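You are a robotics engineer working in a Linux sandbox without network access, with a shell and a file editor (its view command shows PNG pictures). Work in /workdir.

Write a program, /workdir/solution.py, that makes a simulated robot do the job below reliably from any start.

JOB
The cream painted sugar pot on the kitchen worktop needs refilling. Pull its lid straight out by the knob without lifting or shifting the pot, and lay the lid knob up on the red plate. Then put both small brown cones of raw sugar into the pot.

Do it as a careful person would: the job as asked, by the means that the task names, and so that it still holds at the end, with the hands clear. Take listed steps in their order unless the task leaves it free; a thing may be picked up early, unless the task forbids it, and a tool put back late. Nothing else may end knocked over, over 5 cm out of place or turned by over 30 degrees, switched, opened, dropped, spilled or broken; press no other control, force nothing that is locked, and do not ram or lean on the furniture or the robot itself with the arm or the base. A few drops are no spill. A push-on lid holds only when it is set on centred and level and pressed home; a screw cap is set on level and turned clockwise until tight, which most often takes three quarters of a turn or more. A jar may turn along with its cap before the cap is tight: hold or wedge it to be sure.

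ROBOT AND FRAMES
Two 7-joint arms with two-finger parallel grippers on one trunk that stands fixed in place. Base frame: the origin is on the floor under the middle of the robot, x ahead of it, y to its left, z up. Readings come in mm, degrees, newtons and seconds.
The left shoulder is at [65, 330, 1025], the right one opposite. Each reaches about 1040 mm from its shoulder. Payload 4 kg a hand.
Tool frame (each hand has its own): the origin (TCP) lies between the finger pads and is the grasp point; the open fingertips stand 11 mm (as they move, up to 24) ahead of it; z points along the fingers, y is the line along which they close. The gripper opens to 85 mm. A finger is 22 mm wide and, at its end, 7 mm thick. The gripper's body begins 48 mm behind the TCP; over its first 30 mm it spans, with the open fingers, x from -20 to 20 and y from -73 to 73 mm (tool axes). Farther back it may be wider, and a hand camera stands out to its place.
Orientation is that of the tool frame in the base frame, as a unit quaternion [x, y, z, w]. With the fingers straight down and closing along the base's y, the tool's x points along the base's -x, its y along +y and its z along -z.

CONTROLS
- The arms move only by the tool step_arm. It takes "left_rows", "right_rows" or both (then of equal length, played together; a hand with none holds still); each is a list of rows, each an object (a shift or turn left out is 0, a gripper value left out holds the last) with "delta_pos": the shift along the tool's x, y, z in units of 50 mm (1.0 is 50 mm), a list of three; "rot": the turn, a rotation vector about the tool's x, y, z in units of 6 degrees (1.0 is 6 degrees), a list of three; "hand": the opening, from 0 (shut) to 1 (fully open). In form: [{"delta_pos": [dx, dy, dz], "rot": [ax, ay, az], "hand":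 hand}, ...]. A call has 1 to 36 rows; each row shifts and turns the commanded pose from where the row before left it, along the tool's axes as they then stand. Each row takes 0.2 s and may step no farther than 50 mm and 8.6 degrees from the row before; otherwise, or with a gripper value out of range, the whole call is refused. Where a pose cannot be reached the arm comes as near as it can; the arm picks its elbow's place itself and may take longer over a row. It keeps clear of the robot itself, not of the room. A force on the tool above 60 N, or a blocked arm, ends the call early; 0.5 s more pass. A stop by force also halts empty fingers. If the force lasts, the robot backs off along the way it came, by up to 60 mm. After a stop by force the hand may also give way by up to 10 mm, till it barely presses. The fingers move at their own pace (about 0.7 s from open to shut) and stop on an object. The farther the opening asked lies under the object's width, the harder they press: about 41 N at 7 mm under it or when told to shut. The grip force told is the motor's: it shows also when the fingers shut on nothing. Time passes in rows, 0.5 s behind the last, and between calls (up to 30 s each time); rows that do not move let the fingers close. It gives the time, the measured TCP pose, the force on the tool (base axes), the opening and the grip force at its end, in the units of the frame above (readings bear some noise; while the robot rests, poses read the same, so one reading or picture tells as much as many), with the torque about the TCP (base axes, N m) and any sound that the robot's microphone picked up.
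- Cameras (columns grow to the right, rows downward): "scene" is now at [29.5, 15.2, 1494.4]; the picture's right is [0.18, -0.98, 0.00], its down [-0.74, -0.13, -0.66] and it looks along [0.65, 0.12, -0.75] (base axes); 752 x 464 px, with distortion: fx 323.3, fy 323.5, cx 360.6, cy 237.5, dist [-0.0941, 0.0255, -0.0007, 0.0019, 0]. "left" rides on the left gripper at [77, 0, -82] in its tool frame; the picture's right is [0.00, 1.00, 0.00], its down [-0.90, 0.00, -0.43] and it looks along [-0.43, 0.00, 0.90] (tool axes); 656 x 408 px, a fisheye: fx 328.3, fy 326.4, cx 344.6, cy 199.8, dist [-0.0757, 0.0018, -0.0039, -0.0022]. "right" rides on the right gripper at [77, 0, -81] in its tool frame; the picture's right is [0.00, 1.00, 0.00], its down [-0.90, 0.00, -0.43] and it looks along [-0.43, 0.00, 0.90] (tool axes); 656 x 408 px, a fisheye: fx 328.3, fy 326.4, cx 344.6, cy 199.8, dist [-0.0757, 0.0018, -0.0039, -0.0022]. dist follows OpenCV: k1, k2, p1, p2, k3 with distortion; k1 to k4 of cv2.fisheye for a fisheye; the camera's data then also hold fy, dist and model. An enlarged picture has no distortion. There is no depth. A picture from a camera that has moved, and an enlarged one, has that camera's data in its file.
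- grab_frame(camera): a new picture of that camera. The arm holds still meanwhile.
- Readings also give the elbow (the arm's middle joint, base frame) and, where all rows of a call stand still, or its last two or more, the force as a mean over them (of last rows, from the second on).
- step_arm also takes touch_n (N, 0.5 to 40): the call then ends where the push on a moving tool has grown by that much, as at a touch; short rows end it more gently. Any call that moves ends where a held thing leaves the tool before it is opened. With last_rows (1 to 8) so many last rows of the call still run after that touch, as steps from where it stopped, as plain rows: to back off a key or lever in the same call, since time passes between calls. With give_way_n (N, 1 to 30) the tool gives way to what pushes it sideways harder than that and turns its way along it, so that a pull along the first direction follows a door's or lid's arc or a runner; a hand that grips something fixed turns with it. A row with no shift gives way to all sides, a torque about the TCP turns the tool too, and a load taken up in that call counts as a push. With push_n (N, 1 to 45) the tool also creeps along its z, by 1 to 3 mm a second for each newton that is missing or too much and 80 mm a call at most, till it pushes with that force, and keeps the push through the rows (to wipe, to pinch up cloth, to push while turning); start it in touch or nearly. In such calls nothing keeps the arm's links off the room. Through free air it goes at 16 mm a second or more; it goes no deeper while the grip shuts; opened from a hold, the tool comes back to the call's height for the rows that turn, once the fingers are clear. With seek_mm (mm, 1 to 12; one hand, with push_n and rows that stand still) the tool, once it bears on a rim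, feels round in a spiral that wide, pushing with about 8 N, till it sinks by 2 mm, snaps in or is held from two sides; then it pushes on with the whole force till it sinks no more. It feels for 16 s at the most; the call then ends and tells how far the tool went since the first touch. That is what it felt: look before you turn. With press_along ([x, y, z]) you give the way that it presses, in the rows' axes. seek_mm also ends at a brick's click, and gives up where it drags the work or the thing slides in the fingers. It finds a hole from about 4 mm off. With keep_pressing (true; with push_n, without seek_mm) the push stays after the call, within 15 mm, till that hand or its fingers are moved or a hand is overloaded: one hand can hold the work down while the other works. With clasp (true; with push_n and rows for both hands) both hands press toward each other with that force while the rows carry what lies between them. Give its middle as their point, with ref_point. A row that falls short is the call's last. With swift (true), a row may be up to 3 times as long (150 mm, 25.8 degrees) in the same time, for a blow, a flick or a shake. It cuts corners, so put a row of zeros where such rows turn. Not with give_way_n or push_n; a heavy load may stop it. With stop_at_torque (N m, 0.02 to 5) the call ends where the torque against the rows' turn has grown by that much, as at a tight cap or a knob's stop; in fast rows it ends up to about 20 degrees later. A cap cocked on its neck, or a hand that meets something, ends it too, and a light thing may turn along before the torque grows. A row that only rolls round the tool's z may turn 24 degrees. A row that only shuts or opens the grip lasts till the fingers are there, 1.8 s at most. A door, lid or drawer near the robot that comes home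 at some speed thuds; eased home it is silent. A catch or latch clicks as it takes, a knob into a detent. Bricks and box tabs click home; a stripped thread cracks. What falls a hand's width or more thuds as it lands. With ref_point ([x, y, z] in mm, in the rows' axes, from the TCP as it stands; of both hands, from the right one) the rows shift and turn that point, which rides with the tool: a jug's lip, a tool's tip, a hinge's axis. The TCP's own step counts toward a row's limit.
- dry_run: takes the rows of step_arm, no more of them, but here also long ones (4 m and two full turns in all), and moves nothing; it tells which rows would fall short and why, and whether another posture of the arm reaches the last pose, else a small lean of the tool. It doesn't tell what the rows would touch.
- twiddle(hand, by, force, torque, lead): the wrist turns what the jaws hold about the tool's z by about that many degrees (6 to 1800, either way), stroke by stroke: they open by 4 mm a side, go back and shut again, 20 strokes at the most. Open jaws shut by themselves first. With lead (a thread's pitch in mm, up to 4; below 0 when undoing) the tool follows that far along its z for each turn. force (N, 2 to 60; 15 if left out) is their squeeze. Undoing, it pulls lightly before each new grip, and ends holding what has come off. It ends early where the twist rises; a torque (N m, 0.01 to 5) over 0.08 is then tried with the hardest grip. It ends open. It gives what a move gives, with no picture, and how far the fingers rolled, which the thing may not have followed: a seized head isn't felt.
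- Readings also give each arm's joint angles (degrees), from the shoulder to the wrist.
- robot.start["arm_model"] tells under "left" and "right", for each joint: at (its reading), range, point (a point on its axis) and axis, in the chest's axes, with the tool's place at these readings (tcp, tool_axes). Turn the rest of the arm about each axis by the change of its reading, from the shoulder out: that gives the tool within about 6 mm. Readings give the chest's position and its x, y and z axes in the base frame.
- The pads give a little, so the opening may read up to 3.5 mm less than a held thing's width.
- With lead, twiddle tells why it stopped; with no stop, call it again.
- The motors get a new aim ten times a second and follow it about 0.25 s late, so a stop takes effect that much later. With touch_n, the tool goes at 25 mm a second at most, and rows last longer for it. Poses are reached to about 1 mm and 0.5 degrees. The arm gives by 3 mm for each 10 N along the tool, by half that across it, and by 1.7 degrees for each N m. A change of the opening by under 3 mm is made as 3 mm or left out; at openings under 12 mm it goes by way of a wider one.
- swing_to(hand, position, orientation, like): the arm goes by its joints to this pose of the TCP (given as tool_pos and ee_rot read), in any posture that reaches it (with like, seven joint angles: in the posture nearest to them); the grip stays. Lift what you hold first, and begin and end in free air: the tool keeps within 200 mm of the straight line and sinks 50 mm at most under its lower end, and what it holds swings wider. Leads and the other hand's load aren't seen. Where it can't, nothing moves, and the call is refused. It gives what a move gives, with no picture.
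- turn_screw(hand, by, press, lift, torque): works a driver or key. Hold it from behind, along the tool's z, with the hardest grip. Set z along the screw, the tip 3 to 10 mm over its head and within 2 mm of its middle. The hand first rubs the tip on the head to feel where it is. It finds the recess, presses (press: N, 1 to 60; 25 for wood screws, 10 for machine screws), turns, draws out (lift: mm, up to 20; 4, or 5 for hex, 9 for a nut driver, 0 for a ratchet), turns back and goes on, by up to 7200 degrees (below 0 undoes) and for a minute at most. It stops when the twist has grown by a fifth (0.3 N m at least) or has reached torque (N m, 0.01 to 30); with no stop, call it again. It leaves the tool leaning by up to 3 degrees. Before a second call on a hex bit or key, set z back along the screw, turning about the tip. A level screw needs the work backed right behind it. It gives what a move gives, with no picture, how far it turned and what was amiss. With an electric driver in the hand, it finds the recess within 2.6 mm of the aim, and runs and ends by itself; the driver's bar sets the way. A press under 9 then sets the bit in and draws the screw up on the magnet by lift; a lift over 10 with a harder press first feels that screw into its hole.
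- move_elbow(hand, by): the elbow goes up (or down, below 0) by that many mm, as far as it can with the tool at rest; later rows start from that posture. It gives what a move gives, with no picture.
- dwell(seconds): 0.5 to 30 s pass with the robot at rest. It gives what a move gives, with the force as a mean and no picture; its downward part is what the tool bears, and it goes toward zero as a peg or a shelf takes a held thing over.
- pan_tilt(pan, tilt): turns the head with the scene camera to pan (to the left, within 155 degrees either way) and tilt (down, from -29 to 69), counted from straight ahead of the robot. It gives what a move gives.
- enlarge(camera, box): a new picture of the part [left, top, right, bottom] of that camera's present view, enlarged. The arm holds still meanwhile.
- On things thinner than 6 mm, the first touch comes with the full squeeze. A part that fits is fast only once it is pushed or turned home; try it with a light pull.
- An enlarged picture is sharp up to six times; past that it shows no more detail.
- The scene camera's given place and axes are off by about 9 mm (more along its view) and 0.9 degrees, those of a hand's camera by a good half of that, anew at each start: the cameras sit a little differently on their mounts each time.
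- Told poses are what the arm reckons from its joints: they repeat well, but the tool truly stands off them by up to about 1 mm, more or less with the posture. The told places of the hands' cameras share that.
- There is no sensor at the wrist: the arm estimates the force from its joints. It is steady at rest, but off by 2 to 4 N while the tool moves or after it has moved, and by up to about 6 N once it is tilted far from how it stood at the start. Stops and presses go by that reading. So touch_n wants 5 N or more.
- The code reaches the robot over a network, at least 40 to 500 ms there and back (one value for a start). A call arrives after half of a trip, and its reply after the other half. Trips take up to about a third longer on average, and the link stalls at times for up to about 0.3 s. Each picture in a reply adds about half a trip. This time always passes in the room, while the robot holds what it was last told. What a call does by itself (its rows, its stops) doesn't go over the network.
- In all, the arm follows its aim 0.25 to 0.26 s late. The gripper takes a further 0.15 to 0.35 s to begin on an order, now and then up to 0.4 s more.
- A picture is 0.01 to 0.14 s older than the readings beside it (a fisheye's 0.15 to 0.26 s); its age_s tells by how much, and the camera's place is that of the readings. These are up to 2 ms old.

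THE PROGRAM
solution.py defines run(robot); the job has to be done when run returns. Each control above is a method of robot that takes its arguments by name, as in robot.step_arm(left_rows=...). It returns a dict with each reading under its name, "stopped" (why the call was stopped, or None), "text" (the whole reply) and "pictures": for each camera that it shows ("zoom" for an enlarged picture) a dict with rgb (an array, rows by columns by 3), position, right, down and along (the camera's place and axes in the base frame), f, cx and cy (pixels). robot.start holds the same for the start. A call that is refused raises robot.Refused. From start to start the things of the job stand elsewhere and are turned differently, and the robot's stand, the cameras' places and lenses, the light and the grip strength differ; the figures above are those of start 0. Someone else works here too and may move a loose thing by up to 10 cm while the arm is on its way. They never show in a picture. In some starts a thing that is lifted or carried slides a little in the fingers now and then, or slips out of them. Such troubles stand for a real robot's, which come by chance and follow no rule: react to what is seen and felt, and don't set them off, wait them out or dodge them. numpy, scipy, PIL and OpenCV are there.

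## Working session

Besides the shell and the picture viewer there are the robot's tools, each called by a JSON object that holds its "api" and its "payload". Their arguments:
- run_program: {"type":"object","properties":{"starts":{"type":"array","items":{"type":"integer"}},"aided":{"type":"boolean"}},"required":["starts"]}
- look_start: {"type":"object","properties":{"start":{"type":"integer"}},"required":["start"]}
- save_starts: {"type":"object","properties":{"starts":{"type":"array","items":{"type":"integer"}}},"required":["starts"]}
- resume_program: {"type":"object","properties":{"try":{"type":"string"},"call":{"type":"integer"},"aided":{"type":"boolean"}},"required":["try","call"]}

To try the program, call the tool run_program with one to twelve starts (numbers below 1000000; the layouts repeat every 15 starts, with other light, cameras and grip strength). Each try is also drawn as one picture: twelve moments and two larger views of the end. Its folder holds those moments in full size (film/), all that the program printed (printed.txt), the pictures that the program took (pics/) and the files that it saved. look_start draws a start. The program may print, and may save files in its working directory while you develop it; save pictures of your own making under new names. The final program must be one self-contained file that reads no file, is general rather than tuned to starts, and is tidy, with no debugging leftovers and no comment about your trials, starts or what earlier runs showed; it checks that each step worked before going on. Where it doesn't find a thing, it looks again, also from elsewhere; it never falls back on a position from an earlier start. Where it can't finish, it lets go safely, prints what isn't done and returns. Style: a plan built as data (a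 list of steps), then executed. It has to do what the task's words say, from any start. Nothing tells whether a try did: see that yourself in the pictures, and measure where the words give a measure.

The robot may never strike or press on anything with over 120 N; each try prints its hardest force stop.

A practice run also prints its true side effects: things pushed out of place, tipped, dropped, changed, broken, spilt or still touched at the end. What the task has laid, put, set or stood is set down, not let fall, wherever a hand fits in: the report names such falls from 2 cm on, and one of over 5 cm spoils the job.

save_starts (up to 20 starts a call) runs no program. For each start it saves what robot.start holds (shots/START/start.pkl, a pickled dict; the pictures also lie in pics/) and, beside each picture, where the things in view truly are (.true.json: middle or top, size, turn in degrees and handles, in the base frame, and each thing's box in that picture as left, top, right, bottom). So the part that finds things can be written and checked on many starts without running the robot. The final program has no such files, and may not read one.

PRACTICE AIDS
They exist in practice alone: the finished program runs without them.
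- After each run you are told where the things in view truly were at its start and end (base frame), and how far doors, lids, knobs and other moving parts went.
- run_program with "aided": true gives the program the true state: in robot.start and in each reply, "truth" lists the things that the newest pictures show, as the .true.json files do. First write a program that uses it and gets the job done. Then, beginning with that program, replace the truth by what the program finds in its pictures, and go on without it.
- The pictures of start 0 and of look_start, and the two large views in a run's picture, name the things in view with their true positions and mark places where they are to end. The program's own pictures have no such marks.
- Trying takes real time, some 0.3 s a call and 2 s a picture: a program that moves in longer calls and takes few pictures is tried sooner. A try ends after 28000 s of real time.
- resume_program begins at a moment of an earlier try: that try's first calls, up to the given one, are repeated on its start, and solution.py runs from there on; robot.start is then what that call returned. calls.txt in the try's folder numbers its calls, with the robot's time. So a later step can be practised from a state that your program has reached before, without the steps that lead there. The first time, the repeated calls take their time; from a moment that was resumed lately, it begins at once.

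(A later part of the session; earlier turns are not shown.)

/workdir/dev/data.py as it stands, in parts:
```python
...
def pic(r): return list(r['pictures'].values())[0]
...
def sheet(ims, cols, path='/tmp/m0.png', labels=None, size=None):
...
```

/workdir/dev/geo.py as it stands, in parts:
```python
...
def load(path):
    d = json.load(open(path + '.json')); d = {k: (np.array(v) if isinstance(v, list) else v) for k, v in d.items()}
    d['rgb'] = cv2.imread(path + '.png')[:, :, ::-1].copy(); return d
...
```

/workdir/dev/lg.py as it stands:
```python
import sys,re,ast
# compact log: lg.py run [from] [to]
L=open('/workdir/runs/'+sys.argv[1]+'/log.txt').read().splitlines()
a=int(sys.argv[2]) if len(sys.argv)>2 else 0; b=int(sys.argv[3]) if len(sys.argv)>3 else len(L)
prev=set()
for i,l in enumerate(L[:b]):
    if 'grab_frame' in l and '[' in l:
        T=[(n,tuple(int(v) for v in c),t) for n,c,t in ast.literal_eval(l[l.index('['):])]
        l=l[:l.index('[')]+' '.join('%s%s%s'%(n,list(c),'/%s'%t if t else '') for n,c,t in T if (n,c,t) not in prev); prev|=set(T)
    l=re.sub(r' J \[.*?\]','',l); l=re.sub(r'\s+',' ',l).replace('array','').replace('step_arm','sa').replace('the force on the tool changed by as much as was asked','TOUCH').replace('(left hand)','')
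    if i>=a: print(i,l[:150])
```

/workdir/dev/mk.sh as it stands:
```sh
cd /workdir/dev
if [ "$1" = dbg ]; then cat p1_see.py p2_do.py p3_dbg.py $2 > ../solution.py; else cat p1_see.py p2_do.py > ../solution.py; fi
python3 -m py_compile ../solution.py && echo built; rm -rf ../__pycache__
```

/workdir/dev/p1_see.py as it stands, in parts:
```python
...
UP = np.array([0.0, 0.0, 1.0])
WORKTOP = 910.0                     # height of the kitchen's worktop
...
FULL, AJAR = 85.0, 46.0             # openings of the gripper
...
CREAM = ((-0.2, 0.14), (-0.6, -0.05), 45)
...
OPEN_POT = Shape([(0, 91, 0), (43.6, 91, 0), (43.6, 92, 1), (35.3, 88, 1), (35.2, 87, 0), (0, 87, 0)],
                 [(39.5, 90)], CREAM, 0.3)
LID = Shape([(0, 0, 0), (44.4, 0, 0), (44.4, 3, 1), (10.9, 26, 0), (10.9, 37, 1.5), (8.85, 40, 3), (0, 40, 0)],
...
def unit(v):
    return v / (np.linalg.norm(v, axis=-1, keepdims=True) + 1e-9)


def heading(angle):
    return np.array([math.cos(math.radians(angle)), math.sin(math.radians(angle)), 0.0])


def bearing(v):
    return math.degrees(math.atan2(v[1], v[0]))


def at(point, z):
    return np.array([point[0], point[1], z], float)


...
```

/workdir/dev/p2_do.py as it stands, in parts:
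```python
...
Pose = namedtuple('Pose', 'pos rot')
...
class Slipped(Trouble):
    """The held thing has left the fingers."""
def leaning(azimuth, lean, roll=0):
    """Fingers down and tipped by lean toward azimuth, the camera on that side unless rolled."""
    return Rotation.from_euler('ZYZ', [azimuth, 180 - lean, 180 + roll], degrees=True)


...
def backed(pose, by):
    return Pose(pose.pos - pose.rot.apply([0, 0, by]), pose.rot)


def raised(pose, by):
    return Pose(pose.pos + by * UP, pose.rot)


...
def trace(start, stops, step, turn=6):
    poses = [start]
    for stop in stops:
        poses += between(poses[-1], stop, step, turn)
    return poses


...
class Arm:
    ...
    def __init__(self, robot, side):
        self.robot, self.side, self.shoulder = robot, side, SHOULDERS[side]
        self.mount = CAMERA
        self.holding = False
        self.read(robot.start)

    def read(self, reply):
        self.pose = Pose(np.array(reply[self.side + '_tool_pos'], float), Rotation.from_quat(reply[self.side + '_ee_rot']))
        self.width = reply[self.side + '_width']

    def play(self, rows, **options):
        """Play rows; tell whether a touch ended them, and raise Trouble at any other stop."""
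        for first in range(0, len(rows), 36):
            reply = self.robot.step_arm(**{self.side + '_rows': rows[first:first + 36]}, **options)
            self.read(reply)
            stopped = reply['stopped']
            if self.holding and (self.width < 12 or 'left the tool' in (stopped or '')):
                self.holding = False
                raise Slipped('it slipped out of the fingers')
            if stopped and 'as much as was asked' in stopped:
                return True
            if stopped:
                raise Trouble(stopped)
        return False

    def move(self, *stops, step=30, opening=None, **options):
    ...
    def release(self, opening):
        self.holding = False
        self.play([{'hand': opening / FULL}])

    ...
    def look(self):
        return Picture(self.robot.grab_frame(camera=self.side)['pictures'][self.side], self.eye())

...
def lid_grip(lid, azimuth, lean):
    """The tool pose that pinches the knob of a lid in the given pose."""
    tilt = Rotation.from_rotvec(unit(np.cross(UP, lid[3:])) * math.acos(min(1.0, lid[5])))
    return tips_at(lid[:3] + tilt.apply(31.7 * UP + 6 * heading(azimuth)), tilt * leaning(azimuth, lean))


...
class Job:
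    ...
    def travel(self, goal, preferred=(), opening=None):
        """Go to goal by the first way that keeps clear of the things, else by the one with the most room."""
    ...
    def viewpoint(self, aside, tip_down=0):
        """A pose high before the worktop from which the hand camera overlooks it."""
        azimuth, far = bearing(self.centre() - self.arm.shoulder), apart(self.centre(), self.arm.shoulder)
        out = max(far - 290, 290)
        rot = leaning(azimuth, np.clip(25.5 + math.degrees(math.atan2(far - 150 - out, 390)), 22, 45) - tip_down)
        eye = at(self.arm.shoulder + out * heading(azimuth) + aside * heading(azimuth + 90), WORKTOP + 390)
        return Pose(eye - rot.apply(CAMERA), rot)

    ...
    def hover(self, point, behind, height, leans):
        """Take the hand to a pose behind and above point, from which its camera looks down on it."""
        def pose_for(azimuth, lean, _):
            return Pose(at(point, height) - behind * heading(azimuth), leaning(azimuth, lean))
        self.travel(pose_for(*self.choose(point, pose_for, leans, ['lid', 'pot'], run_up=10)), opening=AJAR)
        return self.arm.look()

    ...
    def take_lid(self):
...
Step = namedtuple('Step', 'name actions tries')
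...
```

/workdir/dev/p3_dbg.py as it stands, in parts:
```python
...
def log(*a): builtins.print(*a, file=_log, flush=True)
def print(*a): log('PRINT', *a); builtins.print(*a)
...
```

```bash
cd /workdir; grep -h -A1 "scores" runs/011_*/log.txt | grep -B1 "  find ->" | grep scores | awk '{print $2}' | sort | tr '\n' ' '; echo; grep -h sugar_area runs/011_*/log.txt | awk '{print $3}' | tr '\n' ' '; echo; for s in 22 26; do python3 dev/lg.py 011_start$s | grep -B14 -A3 "cone has moved"; done
```

```text
0.32 0.35 0.35 0.36 0.36 0.37 0.38 0.38 0.44 0.44 0.44 0.45 0.47 0.48 0.50 0.51 0.61 0.61 0.66 0.66 0.66 0.68 0.68 0.69 0.69 0.70 0.71 0.71 0.72 0.72 0.78 0.78 
284 680 245 723 286 695 241 434 253 665 248 372 250 561 256 758 
56  sa 6 t 53.4 pos [531.6, 431.5, 1060.1] F [0.3, -1.8, -0.2] w 46.4 g 0.0 
57  grab_frame 8 
58  enlarge 9 [165, 14, 525, 371] 
59  scores 0.65 0.62 0.19 0.17
60  scores 0.35L 0.30L 0.29L 0.25L
61  scores 0.65 0.62
62  find_cones -> [([596.1, 442.3, 928. , 0. , 0. , 1. ]), ([564. , 397.8, 928. , 0. , 0. , 1. ])] 2.4s
63  choose [30. 25. 0.]
64  sa 7 t 58.0 pos [574.3, 422.6, 991.8] F [0.0, -2.9, -0.8] w 46.4 g 0.0 
65  grab_frame 10 sugar[555, 488, 928]
66  enlarge 11 [260, 136, 421, 296] 
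67  scores 0.17 0.14 0.02
68  scores 0.31L 0.31L
69  find_cones -> [] 0.2s
70 PRINT put the first cone into the pot: the cone has moved
71 == let_go
72  sa 5 t 59.9 pos [560.1, 409.8, 1033.6] F [0.2, -2.4, -1.1] w 46.4 g 0.0 
73 == look_for_cones
57  sa 7 t 54.2 pos [587.1, 398.6, 1059.4] F [-1.4, 0.0, 1.6] w 46.4 g 0.1 
58  grab_frame 8 
59  enlarge 9 [163, 9, 523, 364] 
60  scores 0.65 0.54 0.15 0.14
61  scores 0.39L 0.36L 0.30L 0.28L
62  scores 0.65 0.54
63  find_cones -> [([650.9, 406.8, 928. , 0. , 0. , 1. ]), ([612.6, 527.9, 928. , 0. , 0. , 1. ])] 2.3s
64  choose [ 0. 25. 0.]
65  sa 4 t 58.2 pos [621.8, 403.1, 992.3] F [-1.1, 0.1, 0.0] w 46.4 g 0.0 
66  grab_frame 10 sugar[581, 417, 928]
67  enlarge 11 [256, 122, 415, 279] 
68  scores 0.19 0.12
69  scores 0.22L
70  find_cones -> [] 0.1s
71 PRINT put the first cone into the pot: the cone has moved
72 == let_go
73  sa 5 t 60.3 pos [602.4, 400.7, 1033.0] F [-0.5, -0.4, -0.3] w 46.4 g 0.0 
74 == look_for_cones
```

```bash
cd /workdir/dev; python3 - <<'E'
s=open('p2_do.py').read()
s=s.replace("""                self.holding = False
                raise Slipped('it slipped out of the fingers')""","""                self.release(20)
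                raise Slipped('it slipped out of the fingers')""")
s=s.replace("""            if self.holding and (self.width < 12 or 'left the tool' in (stopped or '')):""","""            if self.holding and (self.width < 4 or 'left the tool' in (stopped or '')):""")
open('p2_do.py','w').write(s)
s=open('p1_see.py').read()
s=s.replace("[(39.5, 90)], CREAM, 0.3)","[(39.5, 90)], CREAM, 0.22)")
open('p1_see.py','w').write(s)
E
cat > x2.py <<'E'

def _lidtruth(job):
    r = job.robot.grab_frame(camera='left')
    T = [t for t in r['truth'] if t['name'] == 'sugar pot lid']
    return T[0] if T else None
def _drops(job):
    rng = np.random.default_rng(int(abs(job.pot[0] * 1000)) % 100000)
    arm = job.arm
    for k in range(8):
        job.take_lid()
        lid = np.r_[job.pot + 92 * UP, UP]
        az = bearing(job.pot - arm.shoulder)
        top = raised(lid_grip(lid, az, job.grip_lean), 26)
        if np.linalg.norm(arm.pose.pos - top.pos) > 10:
            arm.move(Pose(at(arm.pose.pos, top.pos[2]), arm.pose.rot), top, step=25)
        start = arm.pose
        rest = lid_grip(np.r_[job.plate + 6 * UP, UP], bearing(job.plate - arm.shoulder), job.grip_lean)
        above = raised(rest, 30)
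        clear = Pose(start.pos + 110 * unit(at(above.pos - start.pos, 0)), above.rot)
        poses = trace(start, [clear, above], 20)
        rows = [{'delta_pos': (a.rot.inv().apply(b.pos - a.pos) / 50).tolist(), 'rot': ((a.rot.inv() * b.rot).as_rotvec(degrees=True) / 6).tolist()} for a, b in zip(poses, poses[1:])]
        n = int(rng.integers(1, 7))
        rows = rows[:n + 3]
        rows[n]['hand'] = 32 / 85
        arm.holding = False
        arm.play(rows)
        arm.move(backed(arm.pose, 40))
        job.travel(job.viewpoint(70), opening=FULL); T = _lidtruth(job)
        job.travel(job.viewpoint(-70), opening=FULL); T = _lidtruth(job) or T
        log('DROP', n, T, 'pot', job.pot, 'plate', job.plate)
        if T is None: return
        c = np.array(T['centre'])
        job.lid = np.r_[c - 20 * UP, UP]
        if T['tilt'] > 50:
            job.hover(job.lid, 65, WORKTOP + 150, (32, 36, 40))
            for side in (-45, 45):
                a = bearing(c - arm.shoulder)
                job.travel(Pose(at(c, WORKTOP + 165) - 65 * heading(a) + side * heading(a + 90), leaning(a, 32)), opening=FULL); arm.look()
            job.travel(job.viewpoint(0, 15), opening=FULL); _lidtruth(job)
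            return
PLAN = [PLAN[0], Step('drops', [_drops], 1)]
E
sh mk.sh dbg x2.py; python3 - <<'E'
import pickle
k=pickle.load(open('/workdir/runs/009_start10/keep2.pkl','rb'))
m=k[0]['arm_model']['left']
print([j['range'] for j in (m['joints'] if 'joints' in m else m) if isinstance(j,dict)] or m.keys())
E
grep -h -B1 "find_lid ->" /workdir/runs/0{08,09,11}_*/log.txt | grep scores | awk '{print $2}' | sort | tr '\n' ' '
```

```text
built
dict_keys(['at', 'range', 'point', 'axis', 'slides', 'tcp', 'tool_axes'])
0.10 0.14 0.14 0.15 0.15 0.15 0.16 0.17 0.17 0.18 0.18 0.19 0.19 0.20 0.21 0.28 0.28 0.29 0.29 0.30 0.30 0.30 0.30 0.31 0.31 0.31 0.32 0.32 0.32 0.33 0.33 0.34 0.34 0.34 0.34 0.35 0.36 0.36 0.36 0.38 0.38 0.39 0.40 0.40 0.41 0.41 0.41 0.42 0.42 0.42 0.42 0.42 0.43 0.43 0.43 0.43 0.43 0.44 0.44 0.44 0.44 0.45 0.45 0.45 0.45 0.45 0.45 0.46 0.46 0.46 0.46 0.46 0.46 0.47 0.47 0.47 0.47 0.50 0.51 0.56 0.57 0.57 0.57 0.57 0.58 0.58 0.58 0.58 0.58 0.58 0.59 0.59 0.59 0.59 0.59 0.59 0.59 0.59 0.59 0.59 0.59 0.60 0.60 0.60 0.60 0.60 0.60 0.60 0.60 0.61 0.61 0.61 0.62 0.62 0.62 0.63 0.63 
```

{"api": "run_program", "payload": {"starts": [30,31,32,33,36,39,40,42], "aided": true}}

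```text
start 30: the program ran to its end; ended at 47 s after 27 calls; force stops 0; side effects: sugar pot lid was dropped, not set down; sugar pot lid was let fall 11 cm into its place; picture: runs/012_start30/film.png
truly, at the start (base frame, mm): sugar pot lid middle [744.0, 433.0, 1022.0], turned 115.0 degrees; stall plate middle [773.0, 221.0, 918.0], turned -135.0 degrees; small cone of raw sugar middle [678.0, 337.0, 928.0], turned -68.0 degrees; painted sugar pot middle [744.0, 433.0, 956.0], turned 115.0 degrees; small cone of raw sugar middle [515.0, 285.0, 928.0], turned 165.0 degrees; tub lid middle [653.0, 610.0, 1066.0], turned -135.0 degrees; back right burner knob middle [265.0, 463.0, 845.0], turned to -0.0 degrees (shut 0.0, open 160.0); storage tub middle [653.0, 610.0, 985.0], turned -135.0 degrees; front right burner knob middle [194.0, 534.0, 845.0], turned to 0.0 degrees (shut 0.0, open 160.0); hand gel pump middle [804.0, 549.0, 1172.0], slid to -0.0 (shut 0.0, open 14.0)
truly, at the end (base frame, mm): sugar pot lid middle [745.0, 325.0, 930.0], turned -127.0 degrees; stall plate middle [775.0, 206.0, 918.0], turned -127.0 degrees; small cone of raw sugar middle [678.0, 337.0, 928.0], turned -68.0 degrees; painted sugar pot middle [744.0, 433.0, 956.0], turned 114.0 degrees; small cone of raw sugar middle [515.0, 285.0, 928.0], turned 165.0 degrees; tub lid middle [653.0, 610.0, 1066.0], turned -135.0 degrees; jar of mayonnaise middle [304.0, -502.0, 845.0], turned -115.0 degrees; back right burner knob middle [265.0, 463.0, 845.0], turned to -0.0 degrees (shut 0.0, open 160.0); storage tub middle [653.0, 610.0, 985.0], turned -135.0 degrees; hand gel pump middle [804.0, 549.0, 1172.0], slid to -0.0 (shut 0.0, open 14.0)
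truly, parts that move: back right burner knob turns from 0 (shut) to 160 (open) degrees: -0 at the start, -0 to -0 on the way, -0 at the end; front right burner knob turns from 0 (shut) to 160 (open) degrees: 0 at the start, 0 to 0 on the way, 0 at the end; hand gel pump slides from 0 (shut) to 14 (open) mm: -0 at the start, -0 to -0 on the way, -0 at the end
Done: the lid lies on the plate and both cones are in the pot.

start 31: the program ran to its end; ended at 81 s after 41 calls; force stops 0; side effects: sugar pot lid was dropped, not set down; sugar pot lid was let fall 10 cm into its place; picture: runs/012_start31/film.png
truly, at the start (base frame, mm): sugar pot lid middle [220.0, 779.0, 1022.0], turned -90.0 degrees; stall plate middle [341.0, 586.0, 918.0], turned -113.0 degrees; small cone of raw sugar middle [185.0, 642.0, 928.0], turned 144.0 degrees; painted sugar pot middle [220.0, 779.0, 956.0], turned -90.0 degrees; small cone of raw sugar middle [53.0, 584.0, 928.0], turned -48.0 degrees
truly, at the end (base frame, mm): sugar pot lid middle [280.0, 698.0, 939.0], turned 165.0 degrees; stall plate middle [342.0, 585.0, 918.0], turned -112.0 degrees; small cone of raw sugar middle [185.0, 642.0, 928.0], turned 144.0 degrees; painted sugar pot middle [220.0, 779.0, 956.0], turned -90.0 degrees; small cone of raw sugar middle [53.0, 584.0, 928.0], turned -48.0 degrees; hand gel pump middle [130.0, 903.0, 1172.0], slid to -0.0 (shut 0.0, open 14.0); tub lid middle [-20.0, 839.0, 1066.0], turned -90.0 degrees; jar of mayonnaise middle [520.0, -190.0, 845.0], turned -70.0 degrees; hand gel bottle middle [130.0, 919.0, 1020.0], turned 0.0 degrees; storage tub middle [-20.0, 839.0, 985.0], turned -90.0 degrees
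truly, parts that move: hand gel pump slides from 0 (shut) to 14 (open) mm: -0 at the start, -0 to -0 on the way, -0 at the end
drops: the arm fell short of its aim
Not done: drops

start 32: the program ran to its end; ended at 73 s after 41 calls; force stops 0; side effects: sugar pot lid was dropped, not set down; sugar pot lid was let fall 10 cm into its place; picture: runs/012_start32/film.png
truly, at the start (base frame, mm): sugar pot lid middle [732.0, 351.0, 1022.0], turned -135.0 degrees; stall plate middle [725.0, 174.0, 918.0], turned -135.0 degrees; small cone of raw sugar middle [409.0, 374.0, 928.0], turned -138.0 degrees; painted sugar pot middle [732.0, 351.0, 956.0], turned -135.0 degrees; small cone of raw sugar middle [590.0, 369.0, 928.0], turned 37.0 degrees; tub lid middle [605.0, 563.0, 1066.0], turned -135.0 degrees; storage tub middle [605.0, 563.0, 985.0], turned -135.0 degrees; back right burner knob middle [265.0, 463.0, 845.0], turned to -0.0 degrees (shut 0.0, open 160.0); hand gel pump middle [756.0, 502.0, 1172.0], slid to -0.0 (shut 0.0, open 14.0); front right burner knob middle [194.0, 534.0, 845.0], turned to 0.0 degrees (shut 0.0, open 160.0)
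truly, at the end (base frame, mm): sugar pot lid middle [724.0, 259.0, 939.0], turned 138.0 degrees; stall plate middle [726.0, 174.0, 918.0], turned -135.0 degrees; small cone of raw sugar middle [409.0, 374.0, 928.0], turned -138.0 degrees; painted sugar pot middle [732.0, 351.0, 956.0], turned -135.0 degrees; small cone of raw sugar middle [590.0, 369.0, 928.0], turned 37.0 degrees; tub lid middle [605.0, 563.0, 1066.0], turned -135.0 degrees; storage tub middle [605.0, 563.0, 985.0], turned -135.0 degrees; hand gel pump middle [756.0, 502.0, 1172.0], slid to -0.0 (shut 0.0, open 14.0); jar of mayonnaise middle [304.0, -502.0, 845.0], turned -115.0 degrees; back right burner knob middle [265.0, 463.0, 845.0], turned to -0.0 degrees (shut 0.0, open 160.0)
truly, parts that move: back right burner knob turns from 0 (shut) to 160 (open) degrees: -0 at the start, -0 to -0 on the way, -0 at the end; hand gel pump slides from 0 (shut) to 14 (open) mm: -0 at the start, -0 to -0 on the way, -0 at the end; front right burner knob turns from 0 (shut) to 160 (open) degrees: 0 at the start, 0 to 0 on the way, 0 at the end
Done: the lid lies on the plate and both cones are in the pot.

start 33: the program ran to its end; ended at 56 s after 29 calls; force stops 0; side effects: sugar pot lid was dropped, not set down; sugar pot lid was let fall 9 cm into its place; picture: runs/012_start33/film.png
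truly, at the start (base frame, mm): sugar pot lid middle [738.0, 420.0, 1022.0], turned -114.0 degrees; stall plate middle [775.0, 168.0, 918.0], turned -148.0 degrees; small cone of raw sugar middle [572.0, 289.0, 928.0], turned -102.0 degrees; painted sugar pot middle [738.0, 420.0, 956.0], turned -114.0 degrees; small cone of raw sugar middle [479.0, 424.0, 928.0], turned -61.0 degrees; back right burner knob middle [265.0, 463.0, 845.0], turned to -0.0 degrees (shut 0.0, open 160.0); tub lid middle [622.0, 580.0, 1066.0], turned -135.0 degrees
truly, at the end (base frame, mm): sugar pot lid middle [748.0, 297.0, 939.0], turned -144.0 degrees; stall plate middle [775.0, 168.0, 918.0], turned -148.0 degrees; small cone of raw sugar middle [572.0, 289.0, 928.0], turned -102.0 degrees; painted sugar pot middle [738.0, 420.0, 956.0], turned -114.0 degrees; small cone of raw sugar middle [479.0, 424.0, 928.0], turned -61.0 degrees; tub lid middle [622.0, 580.0, 1066.0], turned -135.0 degrees; storage tub middle [622.0, 580.0, 985.0], turned -135.0 degrees; jar of mayonnaise middle [304.0, -502.0, 845.0], turned -115.0 degrees; back right burner knob middle [265.0, 463.0, 845.0], turned to -0.0 degrees (shut 0.0, open 160.0); hand gel bottle middle [785.0, 530.0, 1020.0], turned -45.0 degrees
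truly, parts that move: back right burner knob turns from 0 (shut) to 160 (open) degrees: -0 at the start, -0 to -0 on the way, -0 at the end; hand gel pump slides from 0 (shut) to 14 (open) mm: -0 at the start, -0 to -0 on the way, -0 at the end; front right burner knob turns from 0 (shut) to 160 (open) degrees: 0 at the start, 0 to 0 on the way, 0 at the end
drops: it slipped out of the fingers
Not done: drops

start 36: the program ran to its end; ended at 79 s after 41 calls; force stops 0; side effects: sugar pot lid was dropped, not set down; sugar pot lid was let fall 11 cm into its place; picture: runs/012_start36/film.png
truly, at the start (base frame, mm): sugar pot lid middle [816.0, 363.0, 1022.0], turned -135.0 degrees; stall plate middle [809.0, 187.0, 918.0], turned -135.0 degrees; small cone of raw sugar middle [564.0, 387.0, 928.0], turned -45.0 degrees; painted sugar pot middle [816.0, 363.0, 956.0], turned -135.0 degrees; small cone of raw sugar middle [717.0, 385.0, 928.0], turned 124.0 degrees; back right burner knob middle [336.0, 463.0, 845.0], turned to -0.0 degrees (shut 0.0, open 160.0); front right burner knob middle [265.0, 534.0, 845.0], turned to 0.0 degrees (shut 0.0, open 160.0)
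truly, at the end (base frame, mm): sugar pot lid middle [811.0, 150.0, 937.0], turned 159.0 degrees; stall plate middle [809.0, 184.0, 918.0], turned -135.0 degrees; small cone of raw sugar middle [564.0, 387.0, 928.0], turned -45.0 degrees; painted sugar pot middle [816.0, 364.0, 956.0], turned -135.0 degrees; small cone of raw sugar middle [717.0, 385.0, 928.0], turned 124.0 degrees; tub lid middle [689.0, 576.0, 1066.0], turned -135.0 degrees; storage tub middle [689.0, 576.0, 985.0], turned -135.0 degrees; hand gel pump middle [840.0, 515.0, 1172.0], slid to -0.0 (shut 0.0, open 14.0); jar of mayonnaise middle [375.0, -502.0, 845.0], turned -115.0 degrees; back right burner knob middle [336.0, 463.0, 845.0], turned to -0.0 degrees (shut 0.0, open 160.0)
truly, parts that move: back right burner knob turns from 0 (shut) to 160 (open) degrees: -0 at the start, -0 to -0 on the way, -0 at the end; front right burner knob turns from 0 (shut) to 160 (open) degrees: 0 at the start, 0 to 0 on the way, 0 at the end; hand gel pump slides from 0 (shut) to 14 (open) mm: -0 at the start, -0 to -0 on the way, -0 at the end
Done: the lid lies on the plate and both cones are in the pot.

start 39: the program ran to its end; ended at 55 s after 27 calls; force stops 0; side effects: sugar pot lid was dropped, not set down; sugar pot lid was let fall 11 cm into its place; picture: runs/012_start39/film.png
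truly, at the start (base frame, mm): sugar pot lid middle [781.0, 452.0, 1022.0], turned 144.0 degrees; stall plate middle [745.0, 182.0, 918.0], turned 40.0 degrees; small cone of raw sugar middle [692.0, 356.0, 928.0], turned -144.0 degrees; painted sugar pot middle [781.0, 452.0, 956.0], turned 144.0 degrees; small cone of raw sugar middle [602.0, 477.0, 928.0], turned -150.0 degrees; back right burner knob middle [265.0, 463.0, 845.0], turned to -0.0 degrees (shut 0.0, open 160.0); front right burner knob middle [194.0, 534.0, 845.0], turned to 0.0 degrees (shut 0.0, open 160.0)
truly, at the end (base frame, mm): sugar pot lid middle [775.0, 368.0, 930.0], turned -134.0 degrees; stall plate middle [745.0, 182.0, 918.0], turned 40.0 degrees; small cone of raw sugar middle [692.0, 356.0, 928.0], turned -144.0 degrees; painted sugar pot middle [781.0, 452.0, 956.0], turned 144.0 degrees; small cone of raw sugar middle [602.0, 477.0, 928.0], turned -150.0 degrees; tub lid middle [657.0, 614.0, 1066.0], turned -135.0 degrees; jar of mayonnaise middle [304.0, -502.0, 845.0], turned -115.0 degrees; back right burner knob middle [265.0, 463.0, 845.0], turned to -0.0 degrees (shut 0.0, open 160.0); storage tub middle [657.0, 614.0, 985.0], turned -135.0 degrees; hand gel pump middle [808.0, 554.0, 1172.0], slid to -0.0 (shut 0.0, open 14.0)
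truly, parts that move: back right burner knob turns from 0 (shut) to 160 (open) degrees: -0 at the start, -0 to -0 on the way, -0 at the end; front right burner knob turns from 0 (shut) to 160 (open) degrees: 0 at the start, 0 to 0 on the way, 0 at the end; hand gel pump slides from 0 (shut) to 14 (open) mm: -0 at the start, -0 to -0 on the way, -0 at the end
Done: the lid lies on the plate and both cones are in the pot.

start 40: the program ran to its end; ended at 66 s after 34 calls; force stops 0; side effects: sugar pot lid was dropped, not set down; sugar pot lid was let fall 9 cm into its place; picture: runs/012_start40/film.png
truly, at the start (base frame, mm): sugar pot lid middle [875.0, 400.0, 1022.0], turned -53.0 degrees; stall plate middle [788.0, 207.0, 918.0], turned -138.0 degrees; small cone of raw sugar middle [516.0, 424.0, 928.0], turned 141.0 degrees; painted sugar pot middle [875.0, 400.0, 956.0], turned -53.0 degrees; small cone of raw sugar middle [666.0, 354.0, 928.0], turned 103.0 degrees; back right burner knob middle [335.0, 463.0, 845.0], turned to -0.0 degrees (shut 0.0, open 160.0); front right burner knob middle [265.0, 534.0, 845.0], turned to 0.0 degrees (shut 0.0, open 160.0); tub lid middle [686.0, 615.0, 1066.0], turned -135.0 degrees; back middle burner knob middle [190.0, 608.0, 845.0], turned to 0.0 degrees (shut 0.0, open 160.0)
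truly, at the end (base frame, mm): sugar pot lid middle [836.0, 316.0, 939.0], turned -70.0 degrees; stall plate middle [787.0, 205.0, 918.0], turned -138.0 degrees; small cone of raw sugar middle [516.0, 424.0, 928.0], turned 141.0 degrees; painted sugar pot middle [875.0, 400.0, 956.0], turned -53.0 degrees; small cone of raw sugar middle [666.0, 354.0, 928.0], turned 103.0 degrees; tub lid middle [686.0, 615.0, 1066.0], turned -135.0 degrees; hand gel pump middle [838.0, 554.0, 1172.0], slid to -0.0 (shut 0.0, open 14.0); storage tub middle [686.0, 615.0, 985.0], turned -135.0 degrees; jar of mayonnaise middle [375.0, -502.0, 845.0], turned -115.0 degrees; hand gel bottle middle [849.0, 565.0, 1020.0], turned -45.0 degrees; back right burner knob middle [335.0, 463.0, 845.0], turned to -0.0 degrees (shut 0.0, open 160.0)
truly, parts that move: back right burner knob turns from 0 (shut) to 160 (open) degrees: -0 at the start, -0 to -0 on the way, -0 at the end; front right burner knob turns from 0 (shut) to 160 (open) degrees: 0 at the start, 0 to 0 on the way, 0 at the end; back middle burner knob turns from 0 (shut) to 160 (open) degrees: 0 at the start, 0 to 0 on the way, 0 at the end; hand gel pump slides from 0 (shut) to 14 (open) mm: -0 at the start, -0 to -0 on the way, -0 at the end
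drops: the arm fell short of its aim
Not done: drops

start 42: the program ran to its end; ended at 47 s after 27 calls; force stops 0; side effects: sugar pot lid was dropped, not set down; picture: runs/012_start42/film.png
truly, at the start (base frame, mm): sugar pot lid middle [775.0, 393.0, 1022.0], turned -135.0 degrees; stall plate middle [735.0, 197.0, 918.0], turned -48.0 degrees; small cone of raw sugar middle [583.0, 449.0, 928.0], turned 146.0 degrees; painted sugar pot middle [775.0, 393.0, 956.0], turned -135.0 degrees; small cone of raw sugar middle [551.0, 313.0, 928.0], turned -180.0 degrees; tub lid middle [648.0, 605.0, 1066.0], turned -135.0 degrees; back right burner knob middle [300.0, 498.0, 845.0], turned to -0.0 degrees (shut 0.0, open 160.0); storage tub middle [648.0, 605.0, 985.0], turned -135.0 degrees; front right burner knob middle [229.0, 569.0, 845.0], turned to 0.0 degrees (shut 0.0, open 160.0); hand gel pump middle [799.0, 544.0, 1172.0], slid to -0.0 (shut 0.0, open 14.0)
truly, at the end (base frame, mm): sugar pot lid middle [588.0, 363.0, 930.0], turned 49.0 degrees; stall plate middle [735.0, 196.0, 918.0], turned -48.0 degrees; small cone of raw sugar middle [583.0, 449.0, 928.0], turned 146.0 degrees; painted sugar pot middle [775.0, 393.0, 956.0], turned -135.0 degrees; small cone of raw sugar middle [549.0, 312.0, 928.0], turned 180.0 degrees; tub lid middle [648.0, 605.0, 1066.0], turned -135.0 degrees; jar of mayonnaise middle [339.0, -467.0, 845.0], turned -115.0 degrees; back right burner knob middle [300.0, 498.0, 845.0], turned to -0.0 degrees (shut 0.0, open 160.0); storage tub middle [648.0, 605.0, 985.0], turned -135.0 degrees; hand gel pump middle [799.0, 544.0, 1172.0], slid to -0.0 (shut 0.0, open 14.0)
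truly, parts that move: back right burner knob turns from 0 (shut) to 160 (open) degrees: -0 at the start, -0 to -0 on the way, -0 at the end; front right burner knob turns from 0 (shut) to 160 (open) degrees: 0 at the start, 0 to 0 on the way, 0 at the end; hand gel pump slides from 0 (shut) to 14 (open) mm: -0 at the start, -0 to -0 on the way, -0 at the end
Done: the lid lies on the plate and both cones are in the pot.
```

```bash
cd /workdir; for d in runs/012_*; do echo $d; grep DROP $d/log.txt | sed "s/'name': 'sugar pot lid', //; s/'size': [^]]*], //; s/, 'foot_top_z.*}//" | cut -c1-130; done; python3 dev/lg.py 012_start31 | tail -12; python3 dev/lg.py 012_start40 | tail -12;  python3 - <<'E'
import pickle
k=pickle.load(open('/workdir/runs/009_start10/keep2.pkl','rb'))
m=k[0]['arm_model']['left']
print(m['range'])
E
```

```text
runs/012_start30
DROP 2 {'centre': [745.0, 325.0, 930.0], 'yaw': -127.0, 'tilt': 134 pot [743.2 434.4 910. ] plate [772.2 224.6 910. ]
runs/012_start31
DROP 4 {'centre': [274.0, 701.0, 939.0], 'yaw': -116.0, 'tilt': 12 pot [221.4 780.9 910. ] plate [343.7 586.9 910. ]
DROP 5 {'centre': [280.0, 698.0, 939.0], 'yaw': 165.0, 'tilt': 13 pot [221.4 780.9 910. ] plate [343.7 586.9 910. ]
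runs/012_start32
DROP 5 {'centre': [724.0, 202.0, 938.0], 'yaw': -150.0, 'tilt': 3 pot [730.7 351.8 910. ] plate [725.  175.8 910. ]
DROP 2 {'centre': [724.0, 259.0, 939.0], 'yaw': 138.0, 'tilt': 121 pot [730.7 351.8 910. ] plate [725.  175.8 910. ]
runs/012_start33
DROP 6 {'centre': [749.0, 290.0, 940.0], 'yaw': -149.0, 'tilt': 13 pot [735.3 416.4 910. ] plate [768.3 166.1 910. ]
runs/012_start36
DROP 6 {'centre': [811.0, 228.0, 941.0], 'yaw': -146.0, 'tilt': 7 pot [816.5 364.7 910. ] plate [806.8 190.  910. ]
DROP 1 {'centre': [811.0, 150.0, 937.0], 'yaw': 159.0, 'tilt': 138 pot [816.5 364.7 910. ] plate [806.8 190.  910. ]
runs/012_start39
DROP 3 {'centre': [775.0, 368.0, 930.0], 'yaw': -134.0, 'tilt': 134 pot [774.6 453.9 910. ] plate [741.6 183.9 910. ]
runs/012_start40
DROP 4 {'centre': [836.0, 315.0, 940.0], 'yaw': -70.0, 'tilt': 13 pot [879.9 401.5 910. ] plate [791.7 207.9 910. ]
runs/012_start42
DROP 3 {'centre': [588.0, 363.0, 930.0], 'yaw': 49.0, 'tilt': 134 pot [775.4 393.8 910. ] plate [738.8 196.7 910. ]
66  grab_frame 11 
67  scores 0.61
68  find_lid -> [280.1 693.7 918.5 -0. 0.2 1. ] 0.1s
69  sa 9 t 74.4 pos [284.6, 694.7, 992.9] F [2.0, -1.0, 1.3] w 45.9 g 0.1 
70 PRINT drops: the arm fell short of its aim
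71 == let_go
72  sa 5 t 76.1 pos [290.4, 681.9, 1035.8] F [1.0, 1.4, -0.2] w 46.2 g 0.1 
73 == withdraw
74  sa 5 t 77.8 pos [296.5, 668.3, 1078.5] F [2.1, 2.2, 2.3] w 46.2 g 0.1 
75  sa 10 t 80.4 pos [196.5, 542.7, 1195.5] F [1.8, 1.7, 0.6] w 85.1 g 0.1 
76 PRINT Not done: drops
77 CPU 8.907728248
51 PRINT drops: the arm fell short of its aim
52 == let_go
53  sa 5 t 55.3 pos [832.0, 314.6, 994.2] F [-2.0, 1.9, 0.2] w 21.6 g 43.2 
54  sa 17 t 57.8 pos [832.0, 314.4, 968.6] F [0.4, 1.7, 0.5] w 21.6 g 42.4 stopped in row 10 : TOUCH; the commanded pose now lies on the row's line, as f
55  sa 10 t 59.0 pos [832.3, 314.4, 968.4] F [0.1, 1.5, -0.4] w 21.6 g 42.7 stopped in row 3 : TOUCH; the commanded pose now lies on the row's line, as f
56  sa 1 t 60.2 pos [832.2, 314.4, 968.4] F [0.0, 1.6, -0.8] w 46.4 g 0.0 
57  sa 5 t 61.8 pos [815.7, 300.5, 1008.0] F [0.4, 1.8, 0.8] w 46.4 g 0.0 
58 == withdraw
59  sa 5 t 63.3 pos [800.2, 287.2, 1048.7] F [-0.4, 0.2, 1.2] w 46.4 g 0.0 
60  sa 11 t 66.4 pos [549.3, 314.9, 1187.2] F [-2.1, 0.9, 1.8] w 85.1 g 0.0 
61 PRINT Not done: drops
62 CPU 7.214633406
[[-175.0, 175.0], [-126.0, 126.0], [-175.0, 175.0], [2.0, 145.0], [-175.0, 175.0], [-117.0, 117.0], [-175.0, 175.0]]
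```

```bash
cd /workdir/dev; python3 - <<'E'
from data import *
ims=[];lab=[]
for d in sorted(glob.glob('/workdir/runs/012_*')):
    k=pickle.load(open(d+'/keep2.pkl','rb'))
    i=-4 if d[-2:] in('30','32','36','39','42') else -1
    ims.append(pic(k[i])['rgb']); lab.append(d[-7:])
sheet(ims,3,labels=lab,size=(492,306))
E
```

```text
(no output)
```

View /tmp/m0.png

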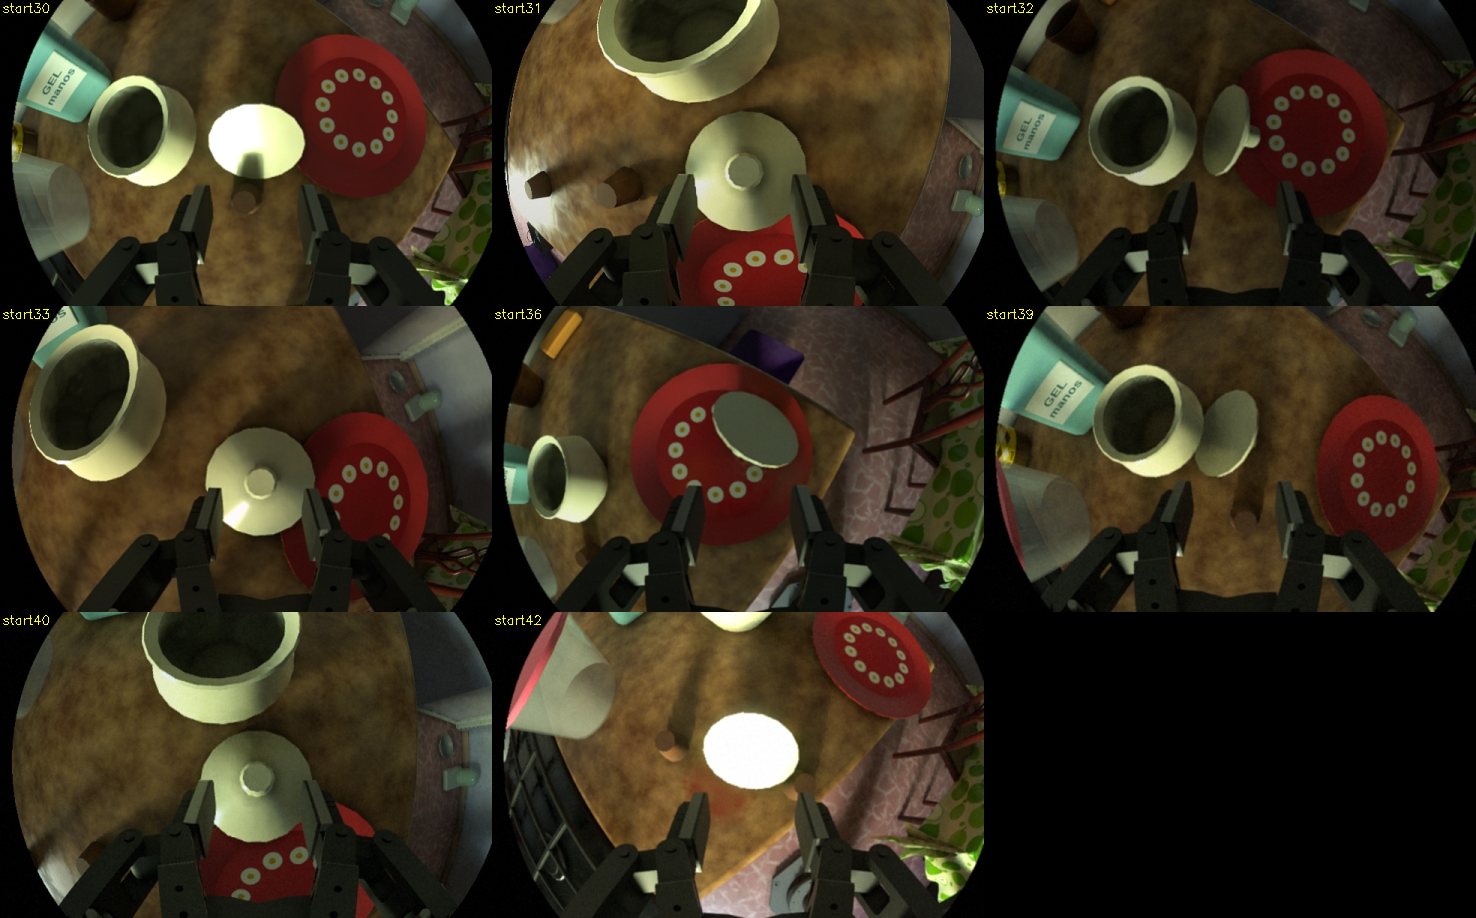

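```bash
cd /workdir; sed -n 58,70p runs/012_start31/log.txt | grep -v grab_frame| cut -c1-170; echo; sed -n 38,52p runs/012_start40/log.txt | grep -v grab_frame| cut -c1-170; echo; tail -22 runs/012_start33/log.txt | grep -v grab_frame| cut -c1-170; grep -rh -i "dry_run" runs/00*/printed.txt runs/00*/log.txt 2>/dev/null | head -5; grep -l dry_run dev/*.py
```

```text
DROP 5 {'name': 'sugar pot lid', 'centre': [280.0, 698.0, 939.0], 'size': [90.0, 90.0, 40.0], 'yaw': 165.0, 'tilt': 13, 'foot_top_z': [907.0, 972.0]} pot [221.4 780.9 910
     choose [ 0. 32.  0.]
   step_arm 8 t 68.1 pos [246.2, 642.0, 1060.4] F [0.9, 1.0, 1.9] w 45.9 g 0.0 J [-142, -28, -50, 123, -47, 55, 51] 
       scores 0.11 0.10 0.06
       scores 0.66 0.20 0.18
     find_lid -> [280.5 693.6 922.5  -0.    0.2   1. ] 1.5s
     choose [50. 31.  0.]
   step_arm 10 t 72.7 pos [284.7, 692.0, 1000.9] F [1.0, -0.2, 1.5] w 45.9 g 0.0 J [-175, -47, -82, 100, -40, 71, -11] 
       scores 0.61
     find_lid -> [280.1 693.7 918.5  -0.    0.2   1. ] 0.1s
   step_arm 9 t 74.4 pos [284.6, 694.7, 992.9] F [2.0, -1.0, 1.3] w 45.9 g 0.1 J [-175, -41, -90, 102, -34, 64, -18] 

   step_arm 10 t 41.8 pos [771.1, 316.6, 1059.3] F [-0.2, 0.1, 1.0] w 46.0 g 0.0 J [-15, 38, -32, 64, 28, 52, -17] 
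       scores 0.14 0.13 0.10
       scores 0.65 0.23 0.22
     find_lid -> [835.2 311.4 921.8   0.1   0.2   1. ] 1.7s
     choose [50. 39.  0.]
   step_arm 10 t 46.2 pos [822.6, 307.6, 997.5] F [-0.9, 2.8, -1.0] w 46.0 g 0.1 J [6, 56, -11, 33, 30, 75, -66] 
       scores 0.56
     find_lid -> [834.3 310.6 917.5   0.1   0.2   1. ] 0.1s
   step_arm 9 t 48.8 pos [832.6, 314.1, 968.7] F [-0.9, 1.4, 0.6] w 46.0 g 0.0 J [7, 59, -10, 32, 31, 74, -65] 
   step_arm 1 t 50.3 pos [832.6, 314.0, 968.5] F [-0.8, 1.5, 0.5] w 21.6 g 42.8 J [7, 59, -10, 32, 31, 74, -65] 
   step_arm 6 t 52.1 pos [832.5, 314.2, 994.4] F [0.4, 2.0, -0.5] w 21.6 g 42.4 J [7, 59, -10, 26, 31, 78, -63] 
   step_arm 13 t 53.6 pos [830.7, 314.8, 1056.7] F [-2.4, -1.0, -0.7] w 21.6 g 43.2 J [9, 64, -9, 3, 29, 93, -55] 
PRINT drops: the arm fell short of its aim

     choose [ 0. 32.  0.]
   step_arm 10 t 40.5 pos [684.5, 294.2, 1060.1] F [0.5, -1.2, -1.3] w 46.5 g 0.0 J [-142, -34, -116, 83, -49, 54, 37] 
       scores 0.15 0.12 0.11
       scores 0.63 0.63 0.15
     find_lid -> [751.1 283.1 921.8  -0.1   0.2   1. ] 1.4s
     choose [30. 31.  0.]
   step_arm 7 t 44.1 pos [722.6, 289.2, 995.0] F [1.8, 0.6, -0.1] w 46.5 g 0.1 J [-140, -44, -114, 85, -59, 47, 8] 
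       scores 0.61
     find_lid -> [751.2 284.  919.8  -0.1   0.2   1. ] 0.1s
   step_arm 9 t 46.8 pos [739.6, 291.5, 971.0] F [1.6, -0.6, -0.2] w 46.5 g 0.0 J [-143, -47, -116, 84, -62, 45, 10] 
   step_arm 1 t 48.2 pos [739.5, 291.6, 970.8] F [1.3, -1.0, 0.0] w 22.0 g 30.8 J [-143, -47, -116, 84, -62, 45, 10] 
   step_arm 6 t 50.0 pos [739.7, 291.4, 997.3] F [2.4, 1.5, -0.7] w 22.0 g 31.1 J [-142, -46, -114, 81, -59, 49, 7] 
   step_arm 10 t 51.4 pos [739.6, 291.7, 1070.2] F [1.6, -1.2, -0.4] w 0.0 g 25.2 J [-142, -43, -110, 73, -53, 58, 0] stopped in row 4 (left hand): the held thing left th
   step_arm 1 t 52.6 pos [739.6, 291.7, 1070.5] F [1.0, -0.4, -0.8] w 20.0 g 0.0 J [-142, -43, -110, 73, -53, 58, 0] 
PRINT drops: it slipped out of the fingers
== let_go
== withdraw
   step_arm 11 t 55.7 pos [466.1, 307.5, 1187.3] F [0.9, -1.4, 0.0] w 85.2 g 0.0 J [-60, -24, -35, 110, -41, 53, 41] 
PRINT Not done: drops
CPU 7.410520641
```

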